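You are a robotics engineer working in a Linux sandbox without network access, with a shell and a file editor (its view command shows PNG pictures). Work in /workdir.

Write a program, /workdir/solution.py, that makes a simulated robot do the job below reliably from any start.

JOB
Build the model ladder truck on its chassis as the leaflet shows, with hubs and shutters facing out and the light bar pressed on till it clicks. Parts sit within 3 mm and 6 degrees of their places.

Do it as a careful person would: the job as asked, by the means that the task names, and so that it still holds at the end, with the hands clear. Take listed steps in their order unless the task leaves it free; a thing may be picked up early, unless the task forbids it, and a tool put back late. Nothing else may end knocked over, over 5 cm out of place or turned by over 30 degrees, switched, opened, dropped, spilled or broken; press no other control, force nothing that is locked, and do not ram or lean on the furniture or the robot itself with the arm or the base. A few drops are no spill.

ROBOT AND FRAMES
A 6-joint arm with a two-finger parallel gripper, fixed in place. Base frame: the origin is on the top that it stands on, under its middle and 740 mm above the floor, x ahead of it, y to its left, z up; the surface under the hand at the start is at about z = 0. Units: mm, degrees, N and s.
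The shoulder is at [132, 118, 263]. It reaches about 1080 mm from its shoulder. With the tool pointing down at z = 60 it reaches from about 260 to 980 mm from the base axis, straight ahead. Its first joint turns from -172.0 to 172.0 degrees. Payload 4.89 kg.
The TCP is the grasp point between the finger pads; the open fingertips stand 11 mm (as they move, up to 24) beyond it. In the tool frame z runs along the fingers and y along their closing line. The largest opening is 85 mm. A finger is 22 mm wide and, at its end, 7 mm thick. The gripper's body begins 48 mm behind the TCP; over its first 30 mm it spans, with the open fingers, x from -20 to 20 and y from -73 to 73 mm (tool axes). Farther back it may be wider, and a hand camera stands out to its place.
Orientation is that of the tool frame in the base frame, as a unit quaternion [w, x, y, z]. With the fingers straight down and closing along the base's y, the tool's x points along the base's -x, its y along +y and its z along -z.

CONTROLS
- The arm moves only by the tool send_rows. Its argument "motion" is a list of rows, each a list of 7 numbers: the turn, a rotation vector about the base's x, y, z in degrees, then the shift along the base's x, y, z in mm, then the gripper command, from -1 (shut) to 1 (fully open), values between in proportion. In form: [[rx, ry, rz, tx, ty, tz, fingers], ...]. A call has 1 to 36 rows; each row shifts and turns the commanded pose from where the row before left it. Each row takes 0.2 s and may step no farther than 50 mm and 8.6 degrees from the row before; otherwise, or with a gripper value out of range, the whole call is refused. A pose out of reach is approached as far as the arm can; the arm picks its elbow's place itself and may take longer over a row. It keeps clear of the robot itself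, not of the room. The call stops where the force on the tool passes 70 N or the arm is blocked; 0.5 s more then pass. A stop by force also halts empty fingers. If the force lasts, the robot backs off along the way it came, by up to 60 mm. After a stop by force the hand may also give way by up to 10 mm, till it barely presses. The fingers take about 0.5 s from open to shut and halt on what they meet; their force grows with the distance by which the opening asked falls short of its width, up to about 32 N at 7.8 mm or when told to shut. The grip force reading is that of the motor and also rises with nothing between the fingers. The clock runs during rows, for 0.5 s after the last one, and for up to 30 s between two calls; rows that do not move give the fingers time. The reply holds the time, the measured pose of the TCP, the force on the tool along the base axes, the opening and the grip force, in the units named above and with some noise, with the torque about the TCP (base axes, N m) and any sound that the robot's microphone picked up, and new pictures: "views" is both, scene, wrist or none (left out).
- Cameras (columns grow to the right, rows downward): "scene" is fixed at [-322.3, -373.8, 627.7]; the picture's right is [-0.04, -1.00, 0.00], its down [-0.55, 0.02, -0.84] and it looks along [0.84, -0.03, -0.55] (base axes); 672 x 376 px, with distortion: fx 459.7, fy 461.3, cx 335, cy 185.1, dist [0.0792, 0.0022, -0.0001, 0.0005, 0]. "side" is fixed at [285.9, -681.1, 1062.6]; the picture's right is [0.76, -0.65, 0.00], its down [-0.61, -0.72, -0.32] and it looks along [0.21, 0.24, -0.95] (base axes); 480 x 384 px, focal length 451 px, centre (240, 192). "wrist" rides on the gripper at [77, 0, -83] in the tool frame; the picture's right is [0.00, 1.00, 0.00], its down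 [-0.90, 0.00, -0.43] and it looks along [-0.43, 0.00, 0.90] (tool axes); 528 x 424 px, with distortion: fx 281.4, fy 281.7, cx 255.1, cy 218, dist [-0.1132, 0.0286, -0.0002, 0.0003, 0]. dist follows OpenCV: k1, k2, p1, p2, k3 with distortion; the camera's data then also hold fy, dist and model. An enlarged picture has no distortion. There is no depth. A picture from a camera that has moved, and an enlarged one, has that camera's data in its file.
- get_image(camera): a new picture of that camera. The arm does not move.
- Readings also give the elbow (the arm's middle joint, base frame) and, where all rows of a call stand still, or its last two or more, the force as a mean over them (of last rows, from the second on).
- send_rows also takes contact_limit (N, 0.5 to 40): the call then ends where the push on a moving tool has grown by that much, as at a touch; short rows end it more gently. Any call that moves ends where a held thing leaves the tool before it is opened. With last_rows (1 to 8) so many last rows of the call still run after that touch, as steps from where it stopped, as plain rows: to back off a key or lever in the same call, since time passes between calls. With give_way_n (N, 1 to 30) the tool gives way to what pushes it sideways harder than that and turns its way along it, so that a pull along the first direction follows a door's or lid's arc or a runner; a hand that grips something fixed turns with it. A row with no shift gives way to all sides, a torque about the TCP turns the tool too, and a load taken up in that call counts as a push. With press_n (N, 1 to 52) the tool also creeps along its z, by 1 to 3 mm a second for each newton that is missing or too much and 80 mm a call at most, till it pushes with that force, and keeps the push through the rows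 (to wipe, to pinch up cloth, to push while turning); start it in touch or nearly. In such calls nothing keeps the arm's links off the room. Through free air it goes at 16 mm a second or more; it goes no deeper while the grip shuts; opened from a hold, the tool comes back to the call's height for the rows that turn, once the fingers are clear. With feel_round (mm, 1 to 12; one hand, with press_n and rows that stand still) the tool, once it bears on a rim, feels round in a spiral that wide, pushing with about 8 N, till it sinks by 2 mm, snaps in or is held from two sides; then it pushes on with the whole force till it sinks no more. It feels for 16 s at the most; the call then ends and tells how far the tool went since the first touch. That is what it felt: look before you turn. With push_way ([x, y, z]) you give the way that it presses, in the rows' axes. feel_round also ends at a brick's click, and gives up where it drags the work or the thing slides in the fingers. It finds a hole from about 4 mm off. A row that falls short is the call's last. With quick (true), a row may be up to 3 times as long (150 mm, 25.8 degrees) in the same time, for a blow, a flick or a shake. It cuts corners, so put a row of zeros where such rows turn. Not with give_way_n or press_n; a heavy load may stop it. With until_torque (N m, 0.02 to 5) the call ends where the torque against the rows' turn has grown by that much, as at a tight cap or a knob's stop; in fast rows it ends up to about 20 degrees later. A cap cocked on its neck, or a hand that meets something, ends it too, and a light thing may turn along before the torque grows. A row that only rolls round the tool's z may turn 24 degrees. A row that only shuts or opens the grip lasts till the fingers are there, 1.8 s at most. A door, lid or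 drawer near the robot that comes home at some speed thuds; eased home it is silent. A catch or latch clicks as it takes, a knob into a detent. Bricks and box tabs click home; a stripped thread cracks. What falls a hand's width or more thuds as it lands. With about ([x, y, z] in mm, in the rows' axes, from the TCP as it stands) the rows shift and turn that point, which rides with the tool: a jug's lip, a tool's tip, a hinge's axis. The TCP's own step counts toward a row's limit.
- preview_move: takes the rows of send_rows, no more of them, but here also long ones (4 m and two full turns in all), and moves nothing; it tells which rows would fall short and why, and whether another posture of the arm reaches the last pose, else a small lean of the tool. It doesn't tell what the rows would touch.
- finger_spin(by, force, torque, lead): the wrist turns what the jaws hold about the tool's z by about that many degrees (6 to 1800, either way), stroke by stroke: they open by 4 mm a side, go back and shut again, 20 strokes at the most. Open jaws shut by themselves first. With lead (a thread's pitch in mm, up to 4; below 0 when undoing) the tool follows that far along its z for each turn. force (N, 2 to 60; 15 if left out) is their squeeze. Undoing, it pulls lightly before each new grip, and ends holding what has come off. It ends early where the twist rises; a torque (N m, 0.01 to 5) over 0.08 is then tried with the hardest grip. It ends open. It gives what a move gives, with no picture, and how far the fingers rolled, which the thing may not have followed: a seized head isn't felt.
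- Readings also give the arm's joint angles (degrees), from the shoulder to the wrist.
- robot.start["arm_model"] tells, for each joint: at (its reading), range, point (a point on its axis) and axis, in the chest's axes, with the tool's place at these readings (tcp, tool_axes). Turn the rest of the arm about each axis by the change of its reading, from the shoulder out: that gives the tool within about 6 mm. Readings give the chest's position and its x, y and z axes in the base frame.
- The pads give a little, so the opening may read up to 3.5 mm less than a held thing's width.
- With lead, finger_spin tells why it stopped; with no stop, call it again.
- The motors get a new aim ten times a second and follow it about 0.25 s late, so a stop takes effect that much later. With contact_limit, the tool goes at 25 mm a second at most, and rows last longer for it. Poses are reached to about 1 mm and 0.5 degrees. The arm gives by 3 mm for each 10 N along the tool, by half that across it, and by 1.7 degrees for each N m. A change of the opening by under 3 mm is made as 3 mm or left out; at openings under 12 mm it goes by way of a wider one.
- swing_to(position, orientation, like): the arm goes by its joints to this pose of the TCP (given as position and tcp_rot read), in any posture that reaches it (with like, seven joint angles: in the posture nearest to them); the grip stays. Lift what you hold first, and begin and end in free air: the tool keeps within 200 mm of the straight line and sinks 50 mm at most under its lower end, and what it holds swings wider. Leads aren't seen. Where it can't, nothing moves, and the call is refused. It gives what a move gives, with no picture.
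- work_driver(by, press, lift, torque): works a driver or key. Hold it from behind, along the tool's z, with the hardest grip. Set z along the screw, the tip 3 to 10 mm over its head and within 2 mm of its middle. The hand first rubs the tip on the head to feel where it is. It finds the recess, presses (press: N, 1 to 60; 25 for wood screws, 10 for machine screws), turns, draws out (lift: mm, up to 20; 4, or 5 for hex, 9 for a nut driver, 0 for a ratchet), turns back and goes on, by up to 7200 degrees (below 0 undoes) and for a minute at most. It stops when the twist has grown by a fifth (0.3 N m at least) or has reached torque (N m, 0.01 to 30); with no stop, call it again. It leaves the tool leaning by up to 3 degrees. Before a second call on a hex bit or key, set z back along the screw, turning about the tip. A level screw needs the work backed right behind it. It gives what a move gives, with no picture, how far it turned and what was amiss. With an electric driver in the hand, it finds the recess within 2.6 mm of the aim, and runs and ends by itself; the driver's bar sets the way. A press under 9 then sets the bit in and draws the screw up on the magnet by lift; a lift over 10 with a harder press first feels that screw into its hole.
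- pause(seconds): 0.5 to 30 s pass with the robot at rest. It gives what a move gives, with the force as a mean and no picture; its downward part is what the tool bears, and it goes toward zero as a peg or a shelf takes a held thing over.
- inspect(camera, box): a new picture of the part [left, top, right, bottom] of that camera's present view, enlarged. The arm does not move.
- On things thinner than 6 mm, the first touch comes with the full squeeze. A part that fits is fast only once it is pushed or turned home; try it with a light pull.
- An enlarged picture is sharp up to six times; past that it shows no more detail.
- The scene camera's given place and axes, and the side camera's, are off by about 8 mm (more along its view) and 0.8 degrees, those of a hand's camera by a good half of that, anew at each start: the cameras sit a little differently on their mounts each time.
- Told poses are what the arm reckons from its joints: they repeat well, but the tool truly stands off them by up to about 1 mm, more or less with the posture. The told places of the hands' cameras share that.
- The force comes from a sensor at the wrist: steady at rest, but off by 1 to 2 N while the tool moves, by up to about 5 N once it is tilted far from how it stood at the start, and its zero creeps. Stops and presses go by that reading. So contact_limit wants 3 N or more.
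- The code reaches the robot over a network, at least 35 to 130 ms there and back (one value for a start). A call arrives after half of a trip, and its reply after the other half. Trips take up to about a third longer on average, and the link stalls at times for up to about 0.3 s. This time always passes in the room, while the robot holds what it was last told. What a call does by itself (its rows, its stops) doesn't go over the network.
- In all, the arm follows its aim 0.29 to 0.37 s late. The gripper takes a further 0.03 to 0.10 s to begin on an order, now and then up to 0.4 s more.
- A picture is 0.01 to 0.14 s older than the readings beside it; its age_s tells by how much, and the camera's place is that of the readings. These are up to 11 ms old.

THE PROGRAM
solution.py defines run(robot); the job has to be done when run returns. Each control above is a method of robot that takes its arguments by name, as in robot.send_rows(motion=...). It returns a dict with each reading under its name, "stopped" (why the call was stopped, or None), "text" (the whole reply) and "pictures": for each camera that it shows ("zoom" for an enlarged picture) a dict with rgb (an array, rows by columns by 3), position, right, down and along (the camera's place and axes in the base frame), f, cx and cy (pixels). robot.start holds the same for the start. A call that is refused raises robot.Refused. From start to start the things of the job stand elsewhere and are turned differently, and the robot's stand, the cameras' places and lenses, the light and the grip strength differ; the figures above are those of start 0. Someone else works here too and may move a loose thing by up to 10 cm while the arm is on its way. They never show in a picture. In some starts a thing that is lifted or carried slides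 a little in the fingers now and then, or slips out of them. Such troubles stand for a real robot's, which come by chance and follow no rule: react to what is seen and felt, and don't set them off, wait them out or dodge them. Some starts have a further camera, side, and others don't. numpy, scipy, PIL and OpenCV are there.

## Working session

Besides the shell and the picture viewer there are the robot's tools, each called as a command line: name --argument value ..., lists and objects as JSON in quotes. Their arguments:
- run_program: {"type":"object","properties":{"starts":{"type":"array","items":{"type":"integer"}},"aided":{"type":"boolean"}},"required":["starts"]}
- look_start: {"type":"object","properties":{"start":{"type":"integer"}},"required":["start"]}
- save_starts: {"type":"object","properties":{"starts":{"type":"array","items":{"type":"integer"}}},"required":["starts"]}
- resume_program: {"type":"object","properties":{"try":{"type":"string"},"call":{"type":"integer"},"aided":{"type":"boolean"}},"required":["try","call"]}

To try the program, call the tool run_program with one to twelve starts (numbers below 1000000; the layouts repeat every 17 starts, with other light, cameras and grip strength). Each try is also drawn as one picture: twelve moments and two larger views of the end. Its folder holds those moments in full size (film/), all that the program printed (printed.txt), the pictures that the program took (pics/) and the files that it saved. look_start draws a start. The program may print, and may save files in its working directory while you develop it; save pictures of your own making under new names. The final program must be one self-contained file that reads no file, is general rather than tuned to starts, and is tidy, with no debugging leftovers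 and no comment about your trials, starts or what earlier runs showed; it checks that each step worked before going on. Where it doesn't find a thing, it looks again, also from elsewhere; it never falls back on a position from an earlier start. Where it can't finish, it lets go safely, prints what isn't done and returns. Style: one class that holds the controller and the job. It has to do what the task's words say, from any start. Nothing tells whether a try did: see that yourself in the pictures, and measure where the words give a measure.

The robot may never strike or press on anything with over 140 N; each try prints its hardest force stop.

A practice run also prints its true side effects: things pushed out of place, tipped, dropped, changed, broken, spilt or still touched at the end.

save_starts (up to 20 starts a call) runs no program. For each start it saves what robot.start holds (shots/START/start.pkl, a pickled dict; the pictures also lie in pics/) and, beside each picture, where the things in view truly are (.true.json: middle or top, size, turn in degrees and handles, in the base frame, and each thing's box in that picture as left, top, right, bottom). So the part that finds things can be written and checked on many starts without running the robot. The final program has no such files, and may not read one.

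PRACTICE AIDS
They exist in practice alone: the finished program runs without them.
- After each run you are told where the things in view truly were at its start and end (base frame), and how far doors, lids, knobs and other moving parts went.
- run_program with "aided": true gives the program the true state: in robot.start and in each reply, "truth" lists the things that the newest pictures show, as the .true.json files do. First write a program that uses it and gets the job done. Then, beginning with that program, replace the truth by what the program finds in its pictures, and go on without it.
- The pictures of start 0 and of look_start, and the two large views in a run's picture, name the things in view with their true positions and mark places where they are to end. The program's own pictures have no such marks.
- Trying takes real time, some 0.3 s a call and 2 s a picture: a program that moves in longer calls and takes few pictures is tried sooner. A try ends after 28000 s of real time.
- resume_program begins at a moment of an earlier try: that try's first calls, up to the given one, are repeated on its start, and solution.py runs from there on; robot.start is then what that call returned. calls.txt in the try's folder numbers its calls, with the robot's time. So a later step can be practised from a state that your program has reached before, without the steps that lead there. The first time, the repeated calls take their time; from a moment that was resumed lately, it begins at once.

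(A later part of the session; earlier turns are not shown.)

```bash
cd /workdir && cat dev/geom.py dev/kit.py
```

```text
import itertools
from types import SimpleNamespace as Record

import cv2
import numpy as np
from scipy import ndimage
from scipy.spatial.transform import Rotation


# ---------------------------------------------------------------- poses

def turn(axis, degrees):
    """Rotation matrix about 'x', 'y', 'z' or about a vector."""
    if isinstance(axis, str):
        axis = np.eye(3)["xyz".index(axis)]
    return cv2.Rodrigues(unit(axis) * np.radians(degrees))[0]


def unit(v):
    v = np.asarray(v, float)
    return v / np.maximum(np.linalg.norm(v, axis=-1, keepdims=True), 1e-12)


def pose(position=(0, 0, 0), rotation=None):
    T = np.eye(4)
    T[:3, 3] = position
    if rotation is not None:
        T[:3, :3] = rotation
    return T


def inverse(T):
    return pose(-T[:3, :3].T @ T[:3, 3], T[:3, :3].T)


def apply(T, points):
    return np.asarray(points, float) @ T[:3, :3].T + T[:3, 3]


def shifted(T, offset):
    return pose(T[:3, 3] + offset, T[:3, :3])


def rotation_vector(R):
    return Rotation.from_matrix(R).as_rotvec()


def nudged(T, step):
    """T turned about its own origin by step[:3] (radians) and shifted by step[3:]."""
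    return pose(T[:3, 3] + step[3:], cv2.Rodrigues(np.array(step[:3], float))[0] @ T[:3, :3])


def difference(A, B):
    """The step that nudges B onto A."""
    return np.r_[rotation_vector(A[:3, :3] @ B[:3, :3].T), A[:3, 3] - B[:3, 3]]


def apart(A, B):
    """Distance (mm) and angle (degrees) between two poses."""
    step = difference(A, B)
    return np.linalg.norm(step[3:]), np.degrees(np.linalg.norm(step[:3]))


def heading(v):
    return np.degrees(np.arctan2(v[1], v[0]))


def wrapped(degrees):
    return (degrees + 180.0) % 360.0 - 180.0


# ---------------------------------------------------------------- shapes

def solid(rings, colour, bevel=0.0, place=None):
    """A convex solid through stacked counter-clockwise polygons, with rounded edges."""
    rings = np.asarray(rings, float)
    if place is not None:
        rings = apply(place, rings)
    levels, n = rings.shape[:2]
    normals = [-unit(np.cross(rings[0, 1] - rings[0, 0], rings[0, 2] - rings[0, 1]))]
    normals.append(-normals[0])
    offsets = [normals[0] @ rings[0, 0], normals[1] @ rings[-1, 0]]
    edges = []
    for k, i in itertools.product(range(levels), range(n)):
        j = (i + 1) % n
        face = 2 + k * n + i
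        edges.append((rings[k, i], rings[k, j], face - n if k else 0, face if k < levels - 1 else 1))
        if k < levels - 1:
            normals.append(unit(np.cross(rings[k, j] - rings[k, i], rings[k + 1, i] - rings[k, i])))
            offsets.append(normals[-1] @ rings[k, i])
            edges.append((rings[k, j], rings[k + 1, j], face, 2 + k * n + j))
    return Record(normals=np.array(normals), offsets=np.array(offsets), edges=edges,
                  corners=rings.reshape(-1, 3), colour=colour, bevel=bevel)


def prism(outline, z, colour, bevel=0.0, place=None):
    return solid([[(x, y, h) for x, y in outline] for h in sorted(z)], colour, bevel, place)


def box(x, y, z, colour, bevel=0.0):
    """A box; a single number stands for the span from -n to n."""
    (x0, x1), (y0, y1), z = [sorted(s) if np.ndim(s) else (-s, s) for s in (x, y, z)]
    return prism([(x0, y0), (x1, y0), (x1, y1), (x0, y1)], z, colour, bevel)


def lathe(profile, colour, place=None, sides=20):
    """A turned solid from (radius, height) pairs."""
    a = (np.arange(sides) + 0.5) * 2 * np.pi / sides
    return solid([np.c_[r * np.cos(a), r * np.sin(a), np.full(sides, h)] for r, h in profile],
                 colour, 0.0, place)


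def peg(x, y, z, colour, radius=2.5, height=6.0, chamfer=1.2, rotation=None):
    return lathe([(radius, 0), (radius, height - chamfer), (radius - chamfer, height)],
                 colour, pose((x, y, z), rotation), 16)


def placed(body, T):
    """A solid carried to another frame."""
    normals = body.normals @ T[:3, :3].T
    return Record(normals=normals, offsets=body.offsets + normals @ T[:3, 3], corners=apply(T, body.corners),
                  edges=[(apply(T, a), apply(T, b), left, right) for a, b, left, right in body.edges],
                  colour=body.colour, bevel=body.bevel)


def shape(*solids):
    """Join solids into one model that can be projected and hit by rays."""
    first = np.cumsum([0] + [len(s.offsets) for s in solids])
    edges = [(a, b, fa + k, fb + k, s.bevel) for s, k in zip(solids, first) for a, b, fa, fb in s.edges]
    start, end, left, right, bevel = (np.array(column) for column in zip(*edges))
    normals = np.vstack([s.normals for s in solids])
    corners = np.vstack([s.corners for s in solids])
    low, high = corners.min(0), corners.max(0)
    return Record(solids=solids, first=first, normals=normals, corners=corners,
                  offsets=np.concatenate([s.offsets for s in solids]),
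                  colour=np.repeat([s.colour for s in solids], np.diff(first)),
                  start=start, end=end, left=left, right=right, bevel=bevel,
                  sharp=np.sum(normals[left] * normals[right], 1) < 0.88,
                  low=low, high=high, middle=(low + high) / 2, radius=np.linalg.norm(high - low) / 2,
                  centres=np.array([(s.corners.min(0) + s.corners.max(0)) / 2 for s in solids]),
                  radii=np.array([np.linalg.norm(np.ptp(s.corners, axis=0)) / 2 for s in solids]))


def cast(model, T, origin, rays):
    """Distance to the first hit (inf for none) and its face, for unit rays from one origin."""
    origin = (origin - T[:3, 3]) @ T[:3, :3]
    rays = rays @ T[:3, :3]
    distance, face = np.full(len(rays), np.inf), np.full(len(rays), -1)
    towards = model.centres - origin
    near = np.sum(towards ** 2, 1) - (rays @ towards.T) ** 2 < model.radii ** 2
    for k in np.flatnonzero(near.any(0)):
        body, index = model.solids[k], np.flatnonzero(near[:, k])
        slope = rays[index] @ body.normals.T
        slope[np.abs(slope) < 1e-9] = 1e-9
        t = (body.offsets - body.normals @ origin) / slope
        entries = np.where(slope < 0, t, -np.inf)
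        which = entries.argmax(1)
        entry = entries[np.arange(len(index)), which]
        hit = (entry < np.where(slope > 0, t, np.inf).min(1)) & (entry > 0) & (entry < distance[index])
        distance[index[hit]] = entry[hit]
        face[index[hit]] = which[hit] + model.first[k]
    return distance, face


def cast_all(bodies, origin, rays):
    """Distance to the first of several (model, pose) bodies along each ray."""
    distance = np.full(len(rays), np.inf)
    for model, T in bodies:
        towards = apply(T, model.middle) - origin
        near = towards @ towards - (rays @ towards) ** 2 < model.radius ** 2
        if near.any():
            distance[near] = np.minimum(distance[near], cast(model, T, origin, rays[near])[0])
    return distance


# ---------------------------------------------------------------- pictures

def make_view(picture):
    """An undistorted picture with its camera; integer coordinates are pixel centres."""
    rgb, f = picture["rgb"], picture["f"]
    centre = np.array([picture["cx"], picture["cy"]]) - 0.5
    if "dist" in picture:
        lens = np.array([[f, 0, centre[0]], [0, picture.get("fy", f), centre[1]], [0, 0, 1]])
        ideal = np.array([[f, 0, centre[0]], [0, f, centre[1]], [0, 0, 1]])
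        maps = cv2.initUndistortRectifyMap(lens, np.array(picture["dist"], float), None, ideal,
                                           rgb.shape[1::-1], cv2.CV_32FC1)
        rgb = cv2.remap(rgb, *maps, cv2.INTER_CUBIC, borderMode=cv2.BORDER_REPLICATE)
    u, _, v = np.linalg.svd(np.array([picture["right"], picture["down"], picture["along"]], float).T)
    camera = pose(picture["position"], u @ v)
    tone = cv2.GaussianBlur(np.sqrt(rgb.astype(np.float32) + 8) * 16, (0, 0), 0.8)
    return Record(rgb=rgb, tone=tone, f=f, centre=centre, size=np.array(rgb.shape[1::-1]),
                  told=camera, camera=camera, blockers=[])


def project(view, points):
    """Pixels and depths of points."""
    q = (np.asarray(points, float) - view.camera[:3, 3]) @ view.camera[:3, :3]
    return view.centre + view.f * q[..., :2] / np.maximum(q[..., 2:], 1e-6), q[..., 2]


def sight(view, pixels):
    """Unit rays through pixels."""
    q = (np.asarray(pixels, float) - view.centre) / view.f
    return unit(np.concatenate([q, np.ones_like(q[..., :1])], -1)) @ view.camera[:3, :3].T


def inside(view, pixels, margin=0):
    return np.all((pixels >= margin) & (pixels <= view.size - 1 - margin), -1)


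def sample(image, pixels):
    flat = np.asarray(pixels, np.float32).reshape(-1, 2)
    padded = np.resize(flat, (-(-len(flat) // 1024), 1024, 2))
    values = cv2.remap(image, padded, None, cv2.INTER_LINEAR, borderMode=cv2.BORDER_REPLICATE)
    return values.reshape(-1, *image.shape[2:])[:len(flat)].reshape(*np.shape(pixels)[:-1], *image.shape[2:])


# ---------------------------------------------------------------- fitting models to edges

def edge_points(model, origin, edge, share):
    """Where rounded edges show from the origin, in the model's frame."""
    along = model.end[edge] - model.start[edge]
    points = model.start[edge] + share[:, None] * along
    a, b = model.normals[model.left[edge]], model.normals[model.right[edge]]
    ray = unit(points - origin)
    crease = (np.sum(a * ray, 1) < 0) & (np.sum(b * ray, 1) < 0)
    outward = unit(np.cross(along, ray))
    outward *= np.sign(np.sum(outward * (a + b), 1))[:, None]
    outward[crease] = unit(a + b)[crease]
    axis = (a + b) / (1 + np.sum(a * b, 1))[:, None]
    return points + model.bevel[edge, None] * (outward - axis), unit(along), crease


def visible_edges(view, model, T, spacing, others=()):
    """Points spread over the edges that the view shows of the model at T."""
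    eye = view.camera[:3, 3]
    origin = (eye - T[:3, 3]) @ T[:3, :3]
    facing = model.normals @ origin > model.offsets
    a, b = facing[model.left], facing[model.right]
    edges = np.flatnonzero((a != b) | (a & model.sharp))
    ends = project(view, apply(T, np.stack([model.start[edges], model.end[edges]])))[0]
    run = np.r_[0, np.cumsum(np.minimum(np.linalg.norm(ends[1] - ends[0], axis=1), 4000))]
    stations = np.arange(spacing / 2, run[-1], spacing)
    slot = np.searchsorted(run, stations) - 1
    edge, share = edges[slot], (stations - run[slot]) / np.diff(run)[slot]
    local, along, crease = edge_points(model, origin, edge, share)
    points = apply(T, local)
    pixels, depth = project(view, points)
    keep = np.flatnonzero(inside(view, pixels, 4) & (depth > 20))
    points, pixels, depth = points[keep], pixels[keep], depth[keep]
    tangent = unit(project(view, points + along[keep] @ T[:3, :3].T * 0.1)[0] - pixels)
    normal = np.c_[-tangent[:, 1], tangent[:, 0]]
    reach = np.linalg.norm(points - eye, axis=1)
    bevel = model.bevel[edge[keep]]
    aside = normal * ((0.12 + 0.45 * bevel) * view.f / depth)[:, None]
    distance, face = cast(model, T, eye, sight(view, np.vstack([pixels - aside, pixels + aside])))
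    distance, face = distance.reshape(2, -1), face.reshape(2, -1)
    own = (face == model.left[edge[keep]]) | (face == model.right[edge[keep]])
    covered = (distance < reach - 1.5 - 2 * bevel) & ~own
    level = np.sum(model.normals[face[0]] * model.normals[face[1]], 1) > 0.88
    step = np.abs(np.minimum(distance[0], 1e6) - np.minimum(distance[1], 1e6)) > 2.0
    colour = np.where(face >= 0, model.colour[face], -1)
    shows = ~covered.any(0) & (face >= 0).any(0) & (~level | step | (colour[0] != colour[1]))
    shows &= own.any(0) | (np.abs(distance - reach) < 1.0).any(0)
    for offset in (-3, 3):
        rays = sight(view, pixels + offset * normal)
        shows &= cast_all(list(view.blockers) + list(others), eye, rays) > reach - 1.0
    keep = keep[shows]
    return Record(local=local[keep], normal=normal[shows], colour=colour[:, shows].T, face=face[:, shows].T,
                  edge=edge[keep], share=share[keep], crease=crease[keep])


def edge_profiles(view, pixels, normal, reach):
    """Colour and contrast across edges, at steps of one pixel out to either side."""
    steps = np.arange(-reach - 2, reach + 3)
    tangent = np.c_[normal[:, 1], -normal[:, 0]]
    line = pixels[:, None] + steps[:, None] * normal[:, None]
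    tone = sum(sample(view.tone, line + k * tangent[:, None]) for k in (-1.5, 0, 1.5)) / 3
    across = np.linalg.norm(tone[:, 2:] - tone[:, :-2], axis=2) / 2
    return tone, across


def find_edges(view, pixels, normal, reach, count=4):
    """The clearest edges along each normal: their offsets (pixels) and weights."""
    _, contrast = edge_profiles(view, pixels, normal, reach)
    before, middle, after = contrast[:, :-2], contrast[:, 1:-1], contrast[:, 2:]
    peaks = np.where((middle >= before) & (middle > after) & (middle > 1.5), middle, 0)
    best = np.argsort(-peaks, 1)[:, :count]
    before, middle, after, height = (np.take_along_axis(c, best, 1) for c in (before, middle, after, peaks))
    offset = best - reach + 0.5 * (after - before) / np.maximum(2 * middle - before - after, 1e-6) * (height > 0)
    return offset, height ** 2 / (height ** 2 + 6.0 ** 2) * (height / np.maximum(height[:, :1], 1e-6)) ** 0.5


def match_edges(view, model, T, reach, spacing, others=()):
    """Pair the model's visible edges with candidates in the picture."""
    match = visible_edges(view, model, T, spacing, others)
    match.view = view
    if len(match.local):
        pixels = project(view, apply(T, match.local))[0]
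        offset, match.weight = find_edges(view, pixels, match.normal, reach)
        match.found = np.sum(pixels * match.normal, 1)[:, None] + offset
    return match


def edge_errors(match, points, tolerance):
    """Error (pixels), weight and the error's gradient for each matched point."""
    view = match.view
    pixels, depth = project(view, points)
    error = match.found - np.sum(pixels * match.normal, 1)[:, None]
    weight = match.weight * np.exp(-0.5 * (error / tolerance) ** 2)
    total = weight.sum(1)
    error = np.sum(weight * error, 1) / np.maximum(total, 1e-12)
    lateral = np.sum((pixels - view.centre) * match.normal, 1)
    gradient = np.c_[view.f * match.normal, -lateral] / depth[:, None] @ view.camera[:3, :3].T
    return error, total / (total + 0.15), gradient
from geom import *


# ---------------------------------------------------------------- the kit
# Each part has its origin in the middle of its underside; mounted, its x points to the truck's rear.

BLACK, SILVER, WHITE, RED, BLUE, YELLOW, TAN, GREY, GREEN = range(9)
SIDES = (1, -1)
FRONT_AXLE, REAR_AXLE = -72.0, 52.0


def spans(*extents):
    return np.array([sorted(s) if np.ndim(s) else (-s, s) for s in extents], float)


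def blocks(*extents):
    """Boxes for clearance checks; the rows of each are its middle, half size and three axes."""
    limits = [spans(*e) for e in extents]
    return np.array([np.vstack([s.mean(1), np.ptp(s, axis=1) / 2, np.eye(3)]) for s in limits])


def kind(model, extents, holds=(), alike=(), **details):
    """A kind of part: its looks, its bulk, the pairs of faces to hold it by, the turns that leave it alike."""
    record = Record(model=model, bulk=blocks(*extents), alike=[np.eye(4), *alike],
                    holds=[Record(axis="xyz".index(axis), patch=spans(*patch)) for axis, *patch in holds],
                    entry=6.0, way=np.array([0.0, 0.0, -1.0]), let_go=0.0, mistakes=[])
    vars(record).update(details)
    return record


def about(axis, *angles, point=(0, 0, 0)):
    return [pose(point - turn(axis, a) @ point, turn(axis, a)) for a in angles]


def chassis_kind():
    base, frame, nose = (145, 55, (0, 14)), ((-102, 110), 17, (23.5, 44)), ((-121, -100), 17, (23.5, 30))
    outriggers = [((x - 9, x + 9), (17 * k, 29 * k), (28, 44)) for x in (5, 99) for k in SIDES]
    pegs = [(x, 0, 44) for x in (-88, -56, 17, 87)]
    pegs += [(x, y * k, z) for x, y, z in [(-24, 10, 44), (5, 22.3, 44), (99, 22.3, 44), (-112, 11, 30)] for k in SIDES]
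    axles = [(x, k) for x in (FRONT_AXLE, REAR_AXLE) for k in SIDES]
    model = shape(box(*base, GREY, 0.5), box(145, (-49.8, -46.6), (14, 14.05), YELLOW),
                  box(145, (46.6, 49.8), (14, 14.05), WHITE),
                  *[box(*e, BLACK, 0.5) for e in [frame, nose, *outriggers]], *[peg(*p, SILVER) for p in pegs],
                  *[peg(x, 17 * k, 29, SILVER, height=10.6, rotation=turn("x", -90 * k)) for x, k in axles])
    studs = [((x - 2.5, x + 2.5), (y - 2.5, y + 2.5), (z, z + 6)) for x, y, z in pegs]
    stubs = [((x - 2.5, x + 2.5), (17 * k, 27.6 * k), (26.5, 31.5)) for x, k in axles]
    return kind(model, [base, frame, nose, *outriggers, *studs, *stubs], mistakes=about("z", 180))


def wheel_kind():
    axle = pose((0, 0, 14), turn("x", 90))
    model = shape(lathe([(12.7, -6.5), (14, -5.2), (14, 5.2), (12.7, 6.5)], BLACK, axle, 32),
                  lathe([(9, 6.5), (9, 6.6)], SILVER, axle), lathe([(3.8, 6.6), (3.8, 7)], SILVER, axle))
    return kind(model, [(14, 6.5, (0, 28))], [("x", 14, 5.2, (9, 19))],
                about("y", *range(15, 360, 15), point=np.array([0, 0, 14])),
                mistakes=about("z", 180), way=np.array([0.0, 1.0, 0.0]), entry=10.0)


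def cradle_kind():
    walls = [(17.3, (7.2 * k, 12.15 * k), (0, 5.8)) for k in SIDES]
    walls += [((12.3 * k, 17.3 * k), 12.15, (0, 5.8)) for k in SIDES]
    return kind(shape(*[box(*e, TAN) for e in walls]), [(17.3, 12.15, (0, 5.8))], alike=about("z", 180))


def bumper_kind():
    outline = [(9, -29), (9, 29), (-4, 29), (-9, 23), (-9, -23), (-4, -29)]
    model = shape(prism(outline, (0, 12), SILVER, 0.3), peg(0, -20, 12, SILVER, 2.0, chamfer=1.1))
    return kind(model, [(9, 29, (0, 12)), (2, (-22, -18), (12, 18))],
                [("y", (-4, 9), 29, (0, 12)), ("x", 9, 23, (0, 12))], mistakes=about("z", 180))


def floor_kind():
    plate, step, dash = (30, 29, (0, 3)), (26.5, 25.3, (3, 8.6)), ((-24, -19), 22, (8.6, 20.2))
    seats = [e for x in (0.3, 22.2) for e in [((x - 14, x), 21, (8.6, 14.6)), ((x - 4, x), 21, (14.6, 29))]]
    model = shape(box(*plate, GREY, 0.3), box(*step, GREY, 0.7), box(*dash, BLACK, 1.0),
                  *[box(*e, TAN, 1.0) for e in seats])
    return kind(model, [plate, step, dash, ((-13.7, 22.2), 21, (8.6, 29))],
                [("y", *step), ("x", *step), ("y", *plate)], mistakes=about("z", 90, 180, 270))


def shell_kind():
    walls = [((27.1, 30), 29, (0, 38)), ((-30, -27.1), 29, (0, 18.7)), ((-30, -27.1), 29, (33, 38))]
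    for k in SIDES:
        y = (26.1 * k, 29 * k)
        walls += [(30, y, (0, 18.7)), (30, y, (33, 38)), ((-30, -27.1), (25 * k, 29 * k), (0, 38))]
        walls += [(x, y, (0, 38)) for x in [(-30, -24.2), (-1, 3.8), (24.2, 30)]]
    model = shape(*[box(*e, RED) for e in walls], box((-30.3, -30), 14, (1.3, 14.5), SILVER),
                  *[box(29.8, (29 * k, 29.05 * k), (1.8, 5), WHITE) for k in SIDES])
    body = (30, 29, (0, 38))
    return kind(model, [body], [("y", *body), ("x", *body)], mistakes=about("z", 90, 180, 270))


def bell_kind():
    profile = [(8.7, 0), (8.7, 1), (6.2, 5), (5.6, 8.4), (5.6, 12.8), (3.7, 16.3)]
    model = shape(*[lathe(profile[i:i + 2], YELLOW) for i in range(5)], lathe([(1.85, 16.3), (1.85, 18.3)], YELLOW))
    return kind(model, [(8.7, 8.7, (0, 6.5)), (5.6, 5.6, (6.5, 18.3))], [("y", 5, 5.6, (7, 14))],
                about("z", *range(15, 360, 15)))


def roof_kind():
    plug, slab = (26.5, 25.4, (0, 6)), (30, 29, (6, 12))
    model = shape(box(*plug, WHITE, 0.5), box(*slab, WHITE, 2.0), *[peg(-18, 14 * k, 12, WHITE) for k in SIDES])
    return kind(model, [plug, slab, ((-20.5, -15.5), 16.5, (12, 18))], [("y", *slab), ("x", *slab)],
                mistakes=about("z", 90, 180, 270))


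def house_kind():
    body = (16, 29, (0, 36))
    model = shape(box(*body, SILVER, 0.3), *[peg(0, 9 * k, 36, SILVER, chamfer=1.1) for k in SIDES],
                  *[box(14, (29 * k, 29.05 * k), (2, 34), BLACK) for k in SIDES])
    return kind(model, [body, (2.5, 11.5, (36, 42))], [("y", *body), ("x", *body)], about("z", 180))


def tank_kind():
    body = (58, 15, (0, 28))
    model = shape(box(*body, BLUE, 0.3), *[peg(35 * k, 0, 28, BLUE, chamfer=1.1) for k in SIDES])
    return kind(model, [body, *[((32.5 * k, 37.5 * k), 2.5, (28, 34)) for k in SIDES]],
                [("y", *body), ("z", *body)], about("z", 180))


def locker_kind():
    body = (58, 6.7, (0, 28))
    model = shape(box(*body, RED, 0.3), *[box((x - 18, x + 18), (-6.9, -6.7), (2, 26), SILVER) for x in (-38, 0, 38)])
    return kind(model, [body], [("y", *body), ("z", *body)], mistakes=about("z", 180), let_go=4.0)


def deck_kind():
    body = (58, 29, (0, 9))
    model = shape(box(*body, SILVER, 0.3), peg(32, 0, 9, SILVER, 4.0, chamfer=1.1))
    return kind(model, [body, ((28, 36), 4, (9, 15))], [("y", *body)], mistakes=about("z", 180))


def rest_kind():
    ears = [(6.5, (14.5 * k, 18 * k), (19, 27)) for k in SIDES]
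    model = shape(box(6.5, 18, (0, 19), BLACK, 0.5), *[box(*e, BLACK, 0.7) for e in ears])
    return kind(model, [(6.5, 18, (0, 19)), *ears], [("y", 6.5, 18, (0, 27)), ("x", 6.5, 18, (0, 19))], about("z", 180))


def pivot_kind():
    solids = [lathe([(21, 0), (21, 8)], YELLOW, sides=32), box(12, 18, (8, 17.8), YELLOW, 0.6)]
    for k in SIDES:
        solids.append(box(12, (14.5 * k, 18 * k), (17.8, 20), YELLOW, 0.3))
        for j in SIDES:
            outline = [(2.5 * j, 17.8), (12 * j, 17.8), (12 * j, 29.7), (3.7 * j, 29.7), (2.5 * j, 27.7)][::j]
            solids.append(prism(outline, (14.5 * k, 18 * k), YELLOW, 0.5, pose(rotation=turn("x", 90))))
    upright = (12, 18, (8, 29.7))
    return kind(shape(*solids), [(21, 21, (0, 8)), upright], [("y", *upright), ("x", *upright)], about("z", 180),
                mistakes=about("z", *range(30, 180, 30)))


def lower_ladder_kind():
    body = (84.3, 13.65, (0, 9.3))
    solids = [box(84.3, (10.75 * k, 13.65 * k), (0, 9.3), WHITE, 0.4) for k in SIDES]
    solids += [box((81.2 * k, 84.3 * k), 13.65, (0, 9.3), WHITE, 0.4) for k in SIDES]
    solids += [box((x - 1.5, x + 1.5), 10.75, (0, 2), WHITE) for x in np.linspace(-70, 70, 12)]
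    solids += [lathe([(2, 0), (2, 5)], SILVER, pose((72.2, 13.65 * k, 4.6), turn("x", -90 * k)), 12) for k in SIDES]
    return kind(shape(*solids), [body, ((70.2, 74.2), 18.6, (2.6, 6.6))], [("y", *body), ("z", *body)],
                mistakes=about("z", 180) + [pose((12.7 * k, 0, 0)) for k in SIDES], entry=12.0)


def upper_ladder_kind():
    body = (80.3, 10.05, (0, 14.2))
    solids = [box(80.3, (7.65 * k, 10.05 * k), (0, 14.2), SILVER, 0.4) for k in SIDES]
    solids += [box((x - 1.35, x + 1.35), 7.65, (0, 1.8), SILVER) for x in np.linspace(-79, 79, 13)]
    return kind(shape(*solids), [body], [("y", *body), ("z", *body)], about("z", 180),
                mistakes=[pose((13.2 * k, 0, 0)) for k in SIDES], entry=9.0)


def bar_kind():
    body = (6.4, 24, (0, 13))
    model = shape(box(6.4, 24, (0, 8.2), BLACK, 0.4), box(6.4, 6, (8.2, 13), WHITE, 1.2),
                  *[box(6.4, (6 * k, 24 * k), (8.2, 13), RED, 1.2) for k in SIDES])
    return kind(model, [body], [("y", *body), ("x", *body)], about("z", 180))


KIT = {"chassis": chassis_kind(), "cradle": cradle_kind(), "wheel": wheel_kind(), "bumper": bumper_kind(),
       "cab floor": floor_kind(), "bell": bell_kind(), "cab shell": shell_kind(), "cab roof": roof_kind(),
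       "pump house": house_kind(), "tank": tank_kind(), "locker": locker_kind(), "deck": deck_kind(),
       "ladder rest": rest_kind(), "pivot": pivot_kind(), "lower ladder": lower_ladder_kind(),
       "light bar": bar_kind(), "upper ladder": upper_ladder_kind()}
KIT["cradled wheel"] = kind(shape(*KIT["wheel"].model.solids, *KIT["cradle"].model.solids), [(17.3, 12.15, (0, 28))],
                            mistakes=about("z", 180))

# The leaflet's steps in their order: the part, its place on the chassis and its turn about the vertical.
STEPS = [("wheel", (FRONT_AXLE, -24, 15), 0), ("wheel", (REAR_AXLE, -24, 15), 0),
         ("wheel", (FRONT_AXLE, 24, 15), 180), ("wheel", (REAR_AXLE, 24, 15), 180),
         ("bumper", (-112, 0, 30), 0), ("cab floor", (-72, 0, 44), 0),
         ("bell", (-112, -20, 42), 0), ("cab shell", (-72, 0, 47), 0), ("cab roof", (-72, 0, 79), 0),
         ("pump house", (-24, 0, 44), 0), ("tank", (52, 0, 44), 0),
         ("locker", (52, 22.3, 44), 180), ("locker", (52, -22.3, 44), 0), ("deck", (52, 0, 72), 0),
         ("ladder rest", (-24, 0, 80), 0), ("pivot", (84, 0, 81), 0), ("lower ladder", (11.8, 0, 99), 0),
         ("light bar", (-90, 0, 91), 0), ("upper ladder", (11.8, 0, 101), 0)]

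MAT_SIZE = np.array([760.0, 330.0, 9.0])
```

```bash
cd /workdir && cat dev/arm.py dev/fit.py dev/detect.py
```

```text
from kit import *


# ---------------------------------------------------------------- the arm and its hand

DOWN = np.diag([-1.0, 1.0, -1.0])
FULL_OPENING = 85.0
BASE_AXIS, SHOULDER_HEIGHT, ARM_OFFSET = np.array([60.0, 0.0, 0.0]), 263.0, 134.0
ARM_LENGTH, WRIST_LINK, TOOL_LENGTH, ROLL_LIMIT = 817.0, 100.0, 242.0, 173.0
FINGER_ROWS = 250


def tip_reach(opening):
    """How far the fingertips stand beyond the TCP."""
    return np.interp(opening, [0, 14, 30, 44, 58, 70, 85], [24.2, 24.4, 23.6, 22.1, 19.6, 16.3, 11.1])


def posture(T):
    """Reach to spare (mm), first and last joint angle (degrees) for one tool pose or a stack of them."""
    z = T[..., :3, 2]
    wrist = T[..., :3, 3] - TOOL_LENGTH * z - BASE_AXIS
    radius = np.hypot(wrist[..., 0], wrist[..., 1])
    swing = np.arctan2(wrist[..., 1], wrist[..., 0]) - np.arcsin(ARM_OFFSET / np.maximum(radius, ARM_OFFSET))
    forward = np.stack([np.cos(swing), np.sin(swing), np.zeros_like(swing)], -1)
    link = unit(np.cross(z, np.cross([0, 0, 1], forward)))
    joint = wrist - WRIST_LINK * link
    out = np.sum(joint * forward, -1)
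    spare = np.minimum(ARM_LENGTH - np.hypot(out, joint[..., 2] - SHOULDER_HEIGHT), out - 70)
    roll = np.arctan2(np.sum(np.cross(-link, T[..., :3, 0]) * z, -1), np.sum(-link * T[..., :3, 0], -1))
    return spare, np.degrees(swing), np.degrees(roll)


def reachable(T, spare=4.0):
    left, _, roll = posture(T)
    return (left > spare) & (np.abs(roll) < ROLL_LIMIT)


def lean_and_yaw(T):
    """The tool's lean (a rotation vector) and its yaw, counted on as the wrist joint does."""
    axis = np.cross([0, 0, -1], T[:3, 2])
    lean = unit(axis) * np.arctan2(np.linalg.norm(axis), -T[2, 2])
    yaw = heading(cv2.Rodrigues(lean)[0].T @ -T[:3, 0])
    _, swing, roll = posture(T)
    return lean, swing - roll + wrapped(yaw - swing + roll)


def between(A, B, step, angle):
    """Poses from A to B, both included, along a straight line and within the wrist's range."""
    (lean_a, yaw_a), (lean_b, yaw_b) = lean_and_yaw(A), lean_and_yaw(B)
    turning = abs(yaw_b - yaw_a) + np.degrees(np.linalg.norm(lean_b - lean_a))
    count = int(max(1, np.ceil(apart(A, B)[0] / step), np.ceil(turning / angle)))
    return np.array([pose(A[:3, 3] + s * (B[:3, 3] - A[:3, 3]), cv2.Rodrigues(lean_a + s * (lean_b - lean_a))[0]
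                          @ turn("z", yaw_a + s * (yaw_b - yaw_a)) @ DOWN) for s in np.linspace(0, 1, count + 1)])


def finger_extents(narrow, wide, margin=0.0):
    """The room that the fingers take between two openings."""
    inner, tip = narrow / 2 - margin, tip_reach(narrow) + margin
    return [(half + margin, (k * inner, k * (wide / 2 + thick + margin)), (tip - high, tip - low))
            for k in SIDES for half, thick, low, high in [(11, 7.5, 0, 20), (11, 13, 20, 37), (17, 32, 37, 62)]]


def hand_bulk(narrow, wide):
    """The fingers, gripper body, camera and wrist, in the tool frame."""
    return blocks(*finger_extents(narrow, wide), (20, 73, (-78, tip_reach(narrow) - 60)), (38, 45, (-150, -70)),
                  ((30, 100), 18, (-115, -76)), ((-58, -30), 20, (-105, -60)), (55, 55, (-300, -150)))


def finger_shape(opening):
    return shape(*[box(*e, BLACK) for e in finger_extents(opening, opening, 0.8)])


# ---------------------------------------------------------------- clearances

def moved(T, boxes):
    """Boxes carried by a pose, or by each of a stack of poses."""
    result = boxes @ np.swapaxes(T[..., None, :3, :3], -1, -2)
    result[..., 0, :] += T[..., None, :3, 3]
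    result[..., 1, :] = boxes[..., 1, :]
    return result


def box_gaps(a, b):
    """Separation of paired boxes, negative where they overlap."""
    R = a[:, 2:] @ np.swapaxes(b[:, 2:], 1, 2)
    t = np.einsum("nij,nj->ni", a[:, 2:], b[:, 0] - a[:, 0])
    edges = np.cross(np.eye(3)[:, None], np.swapaxes(R, 1, 2)[:, None]).reshape(-1, 9, 3)
    axes = np.concatenate([np.broadcast_to(np.eye(3), R.shape), np.swapaxes(R, 1, 2), edges], 1)
    length = np.linalg.norm(axes, axis=2)
    gap = (np.abs(axes @ t[..., None]) - np.abs(axes) @ a[:, 1, :, None] - np.abs(axes @ R) @ b[:, 1, :, None])[..., 0]
    return np.where(length > 0.05, gap / np.maximum(length, 0.05), -np.inf).max(1)


def clearance(boxes, obstacles, enough=20.0):
    """The least gap, up to 'enough', between each set of boxes in a stack and the obstacles."""
    flat = boxes.reshape(-1, 5, 3)
    least = np.full(len(flat), float(enough))
    radius = np.linalg.norm(flat[:, 1], axis=1)
    for obstacle in obstacles:
        outside = np.maximum(np.abs((flat[:, 0] - obstacle[0]) @ obstacle[2:].T) - obstacle[1], 0)
        near = np.flatnonzero(np.linalg.norm(outside, axis=1) - radius < least)
        if len(near):
            least[near] = np.minimum(least[near], box_gaps(flat[near], np.broadcast_to(obstacle, (len(near), 5, 3))))
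    return least.reshape(boxes.shape[:-2]).min(-1)


def raised(T, height):
    result = np.array(T)
    result[..., 2, 3] += height
    return result
from arm import *


def spread(tilt, yaw, across, height):
    """How far a pose may be off: degrees about and millimetres along the horizontal and the vertical."""
    return np.r_[np.radians([tilt, tilt, yaw]), across, across, height]


def scale(view, point):
    """Pixels per millimetre at a point."""
    return view.f / max(project(view, point)[1], 20.0)


def matches_for(views, model, T, tolerance, others):
    found = []
    for view in views:
        pixels = max(0.7, tolerance * scale(view, apply(T, model.middle)))
        match = match_edges(view, model, T, int(2.5 * pixels + 2), 6, others)
        match.tolerance, match.floor = pixels, max(pixels, 0.5 * scale(view, apply(T, model.middle)))
        if len(match.local):
            found.append(match)
    return found


def fit(views, model, T, doubt, tolerances, others=(), expected=None):
    """Move the model from T onto the edges in the views; 'doubt' is the spread about the expected pose."""
    expected = T if expected is None else expected
    for tolerance in tolerances:
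        matches = matches_for(views, model, T, tolerance, others)
        for _ in range(4):
            H, b = np.diag(doubt ** -2.0), difference(expected, T) / doubt ** 2
            for match in matches:
                points = apply(T, match.local)
                error, weight, gradient = edge_errors(match, points, match.tolerance)
                J = np.c_[np.cross(points - T[:3, 3], gradient), gradient]
                weight = weight / (4 * match.floor ** 2)
                H, b = H + J.T @ (J * weight[:, None]), b + J.T @ (weight * error)
            T = nudged(T, np.linalg.solve(H, b))
    weights = np.concatenate([[]] + [edge_errors(m, apply(T, m.local), m.tolerance)[1] for m in matches])
    return Record(pose=T, doubt=np.sqrt(np.diag(np.linalg.inv(H))), count=len(weights),
                  support=weights.sum() / (len(weights) + 5))


def calibrate(stations, model, T):
    """The camera's true place on its mount, and the model's pose, from groups of views taken round it."""
    mount, wobble = np.eye(4), np.zeros((len(stations), 6))
    doubt = np.r_[spread(0.3, 5, 20, 10), spread(0.6, 0.6, 5, 6), np.tile(spread(0.03, 0.03, 0.3, 0.3), len(stations))]
    first = T
    for tolerance in (8, 6, 4, 3, 2, 1.4, 1, 0.7, 0.5, 0.35):
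        groups = [matches_for(views, model, T, tolerance, ()) for views in stations]
        for _ in range(3):
            H = np.diag(doubt ** -2.0)
            b = -np.r_[difference(T, first), difference(mount, np.eye(4)), wobble.ravel()] / doubt ** 2
            for k, matches in enumerate(groups):
                for match in matches:
                    points, camera = apply(T, match.local), match.view.camera
                    error, weight, gradient = edge_errors(match, points, match.tolerance)
                    own = -np.c_[np.cross(points - camera[:3, 3], gradient), gradient]
                    J = np.zeros((len(error), len(doubt)))
                    J[:, :6] = np.c_[np.cross(points - T[:3, 3], gradient), gradient]
                    J[:, 6:12] = np.c_[own[:, :3] @ match.view.told[:3, :3], own[:, 3:] @ match.view.told[:3, :3]]
                    J[:, 12 + 6 * k:18 + 6 * k] = own
                    weight = weight / (4 * match.tolerance ** 2)
                    H, b = H + J.T @ (J * weight[:, None]), b + J.T @ (weight * error)
            step = np.linalg.solve(H, b)
            T, mount, wobble = nudged(T, step[:6]), nudged(mount, step[6:12]), wobble + step[12:].reshape(-1, 6)
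            for views, off in zip(stations, wobble):
                for view in views:
                    view.camera = nudged(view.told @ mount, off)
    return mount, T
from fit import *


# ---------------------------------------------------------------- finding parts

CELL, LEVEL, DIRECTIONS = 2.0, 3.0, 8
FACES = [np.eye(3), turn("x", 90), turn("x", -90), turn("y", 90), turn("y", -90), turn("x", 180)]


def ramp(value, low, high):
    return np.clip((value - low) / (high - low), 0, 1)


def colour_likeness(rgb):
    """How well each pixel passes for each of the kit's colours."""
    r, g, b = np.moveaxis(np.log(rgb.astype(np.float32) + 6), -1, 0)
    redder, bluer, value = r - g, b - g, rgb.max(-1).astype(np.float32)
    red = ramp(redder + bluer, 0.08, 0.3) * ramp(redder, 0.1, 0.3)
    blue = ramp(bluer - redder, 0.4, 0.6)
    warm = ramp(-bluer, 0.17, 0.33) * ramp(redder, -0.12, 0) * (1 - red)
    green = ramp(-redder - bluer, 0.12, 0.28) * (1 - warm)
    plain = np.clip(1 - red - blue - warm - green, 0, 1)
    likeness = {BLACK: np.maximum(plain * ramp(value, 160, 85), green * ramp(value, 50, 30)),
                SILVER: plain * ramp(value, 60, 150), WHITE: plain * ramp(value, 70, 170),
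                RED: red, BLUE: blue, YELLOW: warm, TAN: warm, GREY: plain * ramp(value, 260, 200), GREEN: green}
    return np.stack([likeness[k] for k in range(GREEN + 1)], -1)


def colour_agreement(views, model, T, others=()):
    """The share of the model's visible surface that has its colour in the views, and that surface (mm2)."""
    agreeing = area = 0.0
    for view in views:
        eye, size = view.camera[:3, 3], scale(view, apply(T, model.middle))
        corners = project(view, apply(T, model.corners))[0]
        low, high = np.maximum(corners.min(0), 1), np.minimum(corners.max(0), view.size - 2)
        if np.any(high - low < 2):
            continue
        pitch = max(1.5, np.sqrt(np.prod(high - low) / 1200))
        pixels = np.mgrid[low[0]:high[0]:pitch, low[1]:high[1]:pitch].reshape(2, -1).T
        rays = sight(view, pixels)
        distance, face = cast(model, T, eye, rays)
        shows = distance < cast_all([*view.blockers, *others], eye, rays)
        if not shows.any():
            continue
        colour, upward = model.colour[face[shows]], model.normals[face[shows]] @ T[2, :3]
        likeness = colour_likeness(sample(view.rgb, pixels[shows]))
        own = likeness[np.arange(len(colour)), colour]
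        mirrors = np.isin(colour, (SILVER, WHITE)) & (upward < 0.7)
        own = np.where(mirrors, np.maximum(own, 0.7 * (1 - likeness[:, RED]) * (1 - likeness[:, BLUE])), own)
        agreeing, area = agreeing + own.sum() * (pitch / size) ** 2, area + len(own) * (pitch / size) ** 2
    return agreeing / max(area, 1e-6), area


def plan_layer(views, origin, cells):
    """Colours and edge directions of what lies in one level plane, averaged over the views."""
    total = np.zeros((cells[1], cells[0], GREEN + 1 + DIRECTIONS), np.float32)
    count = np.full(total.shape[:2], 0.3, np.float32)
    angles = np.arange(DIRECTIONS, dtype=np.float32) * np.float32(2 * np.pi / DIRECTIONS)
    for view in views:
        corners = on_level(view, np.array([(0, 0), (1, 0), (0, 1), (1, 1)]) * view.size, origin[2, 3])
        corners = apply(inverse(origin), corners)[:, :2] / CELL
        low, high = np.maximum(corners.min(0), 0).astype(int), np.minimum(corners.max(0), cells).astype(int)
        if np.any(high - low < 4):
            continue
        grid = np.mgrid[low[0]:high[0], low[1]:high[1], :1][..., 0].T * CELL
        pixels = project(view, apply(origin, grid))[0].astype(np.float32)
        if not hasattr(view, "soft"):
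            view.soft = cv2.GaussianBlur(view.rgb, (0, 0), 0.35 * CELL * scale(view, apply(origin, grid.mean((0, 1)))))
        rgb = cv2.remap(view.soft, pixels, None, cv2.INTER_LINEAR, borderMode=cv2.BORDER_REPLICATE)
        tone = np.sqrt(rgb.astype(np.float32) + 8) * 16
        gx, gy = (cv2.Sobel(tone, -1, dx, 1 - dx, scale=1 / 8) for dx in (1, 0))
        along, cross, power = (np.sum(t, 2, keepdims=True) for t in (gx * gx - gy * gy, 2 * gx * gy, gx * gx + gy * gy))
        edges = np.maximum(along * np.cos(angles) + cross * np.sin(angles), 0) / (power + 14.0 ** 2)
        seen = inside(view, pixels, 3)
        window = np.s_[low[1]:high[1], low[0]:high[0]]
        total[window] += np.concatenate([colour_likeness(rgb), edges ** 2], 2) * seen[..., None]
        count[window] += seen
    return np.moveaxis(total * (255 / count[..., None]), 2, 0).astype(np.uint8)


def make_plan(views, frame, low, high, supports):
    """A stack of level plans over a rectangle of the frame; 'supports' are the boxes that things can lie on."""
    margin = 160.0
    origin = frame @ pose((*np.subtract(low, margin), -MAT_SIZE[2]))
    cells = ((np.subtract(high, low) + 2 * margin) / CELL).astype(int)
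    first = int(margin / CELL)
    spots = np.mgrid[first:cells[0] - first:2, first:cells[1] - first:2].reshape(2, -1).T
    points = apply(origin, np.c_[spots * CELL, np.zeros(len(spots))])
    heights = np.zeros((2, len(spots)))
    for support, (height, rim) in itertools.product(supports, zip(heights, (-15, 25))):
        over = np.all(np.abs((points - support[0]) @ support[2:4].T) < support[1, :2] + rim, 1)
        height[over] = np.maximum(height[over], support[0, 2] + support[1, 2] - origin[2, 3])
    either = heights[0] != heights[1]
    spots, ground = np.vstack([spots, spots[either]]), np.round(np.r_[heights[0], heights[1, either]] / LEVEL).astype(int)
    levels = ground.max() + 24
    return Record(views=views, origin=origin, cells=cells, spots=spots, ground=ground, filled=np.zeros(levels, bool),
                  layers=np.zeros((levels, GREEN + 1 + DIRECTIONS, cells[1], cells[0]), np.uint8))


def resting(model, face):
    """The model's pose when it lies on a level plane, turned by 'face', with its middle over the origin."""
    middle = face @ model.middle
    return pose((-middle[0], -middle[1], -(model.corners @ face[2]).min()), face)


def distinct_faces(part):
    faces = []
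    for face in FACES:
        if not any(np.allclose(face[2] @ T[:3, :3], other[2], atol=0.01) for T in part.alike for other in faces):
            faces.append(face)
    return faces


def top_pattern(model, T):
    """Points to test for a model seen from above: on its surface, just beside it and on its edges."""
    eye, random = np.array([0.0, 0.0, 4000.0]), np.random.default_rng(0)
    xy = np.arange(-model.radius - 8, model.radius + 8, 1.0)
    grid = np.stack([*np.meshgrid(xy, xy), np.zeros((len(xy),) * 2)], -1)
    rays = unit(grid.reshape(-1, 3) - eye)
    distance, face = (a.reshape(grid.shape[:2]) for a in cast(model, T, eye, rays))
    grid[..., 2] = np.where(face >= 0, eye[2] + np.minimum(distance, 1e5) * rays[:, 2].reshape(face.shape), 0)
    away, nearest = ndimage.distance_transform_edt(face < 0, return_indices=True)
    grid[..., 2], colour = grid[..., 2][tuple(nearest)], model.colour[face[tuple(nearest)]]
    share = np.where(face >= 0, np.bincount(colour[face >= 0])[colour] ** -0.5, 0).ravel()
    on = random.choice(share.size, 70, p=share / share.sum())
    beside = random.choice(np.flatnonzero((away > 2.5) & (away < 6)), 40)
    above = Record(camera=pose(eye, np.diag([1.0, -1.0, -1.0])), f=16000.0, centre=np.full(2, 800.0),
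                   size=np.full(2, 1600), blockers=[])
    edges = visible_edges(above, model, T, 3)
    on_edge = random.choice(len(edges.local), 140)
    grid, colour = grid.reshape(-1, 3), colour.ravel()
    return Record(points=np.vstack([grid[on], grid[beside], apply(T, edges.local[on_edge])]),
                  colour=np.r_[colour[on], colour[beside]], normal=-heading(edges.normal[on_edge].T),
                  weight=np.r_[np.full(70, 0.45 / 70), np.full(40, -0.25 / 40), np.full(140, 0.8 / 140)] / 255)


def pattern_scores(plan, pattern, spots, ground, yaw, stride):
    """How well a pattern, thinned out by 'stride', agrees with the plan at each spot."""
    direction = np.round((pattern.normal + yaw) * DIRECTIONS / 180).astype(int) % DIRECTIONS
    channel = np.r_[pattern.colour, GREEN + 1 + direction][::stride]
    x, y, z = np.round(pattern.points[::stride] @ turn("z", yaw).T / [CELL, CELL, LEVEL]).astype(int).T
    z = np.minimum(z, 23)
    for level in np.unique(np.unique(ground)[:, None] + np.unique(z)):
        if not plan.filled[level]:
            plan.layers[level] = plan_layer(plan.views, raised(plan.origin, level * LEVEL), plan.cells)
            plan.filled[level] = True
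    a, b, c, _ = plan.layers.strides
    index = (ground * a + spots[:, 1] * c + spots[:, 0])[:, None] + (z * a + channel * b + y * c + x)
    return plan.layers.ravel().take(index, mode="clip").astype(np.float32) @ pattern.weight[::stride].astype(np.float32)


def search_plan(plan, model, face, count, taken):
    """The likeliest poses of a model that lies on the given face, outside the boxes that are taken."""
    T = resting(model, face)
    pattern = top_pattern(model, T)
    step = np.clip(np.degrees(5.0 / model.radius), 3.0, 10.0)
    yaws = np.arange(0, 360, step)
    coarse = np.array([pattern_scores(plan, pattern, plan.spots, plan.ground, yaw, 2) for yaw in yaws])
    best, found = coarse.max(0), []
    middles = apply(plan.origin, np.c_[plan.spots * CELL, plan.ground * LEVEL + apply(T, model.middle)[2]])
    for block in taken:
        best[np.all(np.abs((middles - block[0]) @ block[2:].T) < block[1] + 4, 1)] = -1
    near = np.mgrid[-3:4, -3:4].reshape(2, -1).T
    for _ in range(8 * count):
        k = best.argmax()
        spots, ground = plan.spots[k] + near, np.full(len(near), plan.ground[k])
        best[(np.abs(plan.spots - plan.spots[k]).max(1) <= 3) & (plan.ground == plan.ground[k])] = -1
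        turns = yaws[coarse[:, k].argmax()] + np.add.outer(np.arange(4) * 90, np.arange(-3, 4) * step / 3).ravel()
        fine = np.array([pattern_scores(plan, pattern, spots, ground, yaw, 1) for yaw in turns])
        i, j = np.unravel_index(fine.argmax(), fine.shape)
        found.append((fine[i, j], plan.origin @ pose((*spots[j] * CELL, ground[j] * LEVEL), turn("z", turns[i])) @ T))
    kept = []
    for _, place in sorted(found, key=lambda entry: -entry[0]):
        if all(np.linalg.norm(apply(place, model.middle) - apply(other, model.middle)) > 8 for other in kept):
            kept.append(place)
    return kept[:count]


def appraise(views, model, T, doubt, tolerances, others=(), expected=None):
    """Fit the model and rate it by its edges and colours; 'evidence' grows with what is seen of it."""
    result = fit(views, model, T, doubt, tolerances, others, expected)
    result.colour, area = colour_agreement(views, model, result.pose, others)
    result.rating = result.support * result.colour
    result.evidence = result.count * (result.support - 0.5) + area * (result.colour - 0.5) / 12
    return result


def best_variant(views, part, first, doubt, tolerances, others=()):
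    """The best of a fitted pose and the poses that it is easily mistaken for; 'lead' is by how much."""
    results = [first] + [appraise(views, part.model, first.pose @ T, doubt, tolerances, others) for T in part.mistakes]
    best = max(results, key=lambda r: r.evidence)
    rivals = [r.evidence for r in results if np.any(np.greater(apart(r.pose, best.pose), (4, 20)))]
    best.lead = best.evidence - max(rivals, default=-np.inf)
    return best


def views_of(views, point, count):
    """The views that show a point nearest to their middle."""
    off = [np.abs(project(v, point)[0] / v.size - 0.5).max() for v in views]
    return [views[k] for k in np.argsort(off)[:count] if off[k] < 0.55]


def detect(plan, part, faces, known, barred, count):
    """Rated poses of a part in the plan, the best first, that keep out of the known pieces and barred boxes."""
    taken = np.concatenate([barred, *[moved(p.pose, p.kind.bulk) for p in known]])
    others, results = [(p.kind.model, p.pose) for p in known], []
    doubt, tolerances = spread(4, 4, 4, 3), (2.5, 1.5, 0.8)
    for face in faces:
        for T in search_plan(plan, part.model, face, count, taken):
            views = views_of(plan.views, apply(T, part.model.middle), 4)
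            result = appraise(views, part.model, T, doubt, tolerances, others)
            if result.support > 0.5:
                result = best_variant(views, part, result, doubt, tolerances, others)
            if clearance(moved(result.pose, part.bulk), taken) > -3:
                results.append(result)
    return sorted(results, key=lambda r: -r.rating)


def on_level(view, pixels, height):
    """Where the rays through pixels meet a level plane."""
    rays, eye = sight(view, pixels), view.camera[:3, 3]
    return eye + rays * ((height - eye[2]) / np.minimum(rays[..., 2:], -1e-3))


def is_green(rgb):
    r, g, b = np.moveaxis(rgb.astype(np.float32) + 5, -1, 0)
    return (g * g > 1.22 * r * b) & (g > np.maximum(r, b))


def find_mat(views, height, cell):
    """Pose of the green mat's top, with x along its length, or None."""
    count = int(3000 / cell)
    plan = np.zeros((count, count), np.uint8)
    for view in views:
        green = cv2.morphologyEx(is_green(cv2.GaussianBlur(view.rgb, (0, 0), 1)).astype(np.uint8),
                                 cv2.MORPH_OPEN, np.ones((3, 3)))
        points = on_level(view, np.argwhere(green)[:, ::-1], height)[:, :2]
        cells = (points[np.linalg.norm(points, axis=1) < 1400] / cell + count / 2).astype(int)
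        plan[cells[:, 1], cells[:, 0]] = 1
    plan = cv2.morphologyEx(plan, cv2.MORPH_CLOSE, np.ones((3, 3)))
    plan = cv2.morphologyEx(plan, cv2.MORPH_OPEN, np.ones((3, 3)))
    labels = cv2.connectedComponents(cv2.dilate(plan, np.ones((int(120 / cell),) * 2)))[1] * plan
    if not labels.any():
        return None
    cells = np.argwhere(labels == np.bincount(labels[labels > 0]).argmax())[:, ::-1]
    middle, size, angle = cv2.minAreaRect(((cells + 0.5 - count / 2) * cell).astype(np.float32))
    angle += 90 * (size[1] > size[0])
    angle += 180 * (abs(wrapped(angle - heading(middle))) > 90)
    return pose((*middle, height), turn("z", angle))
```

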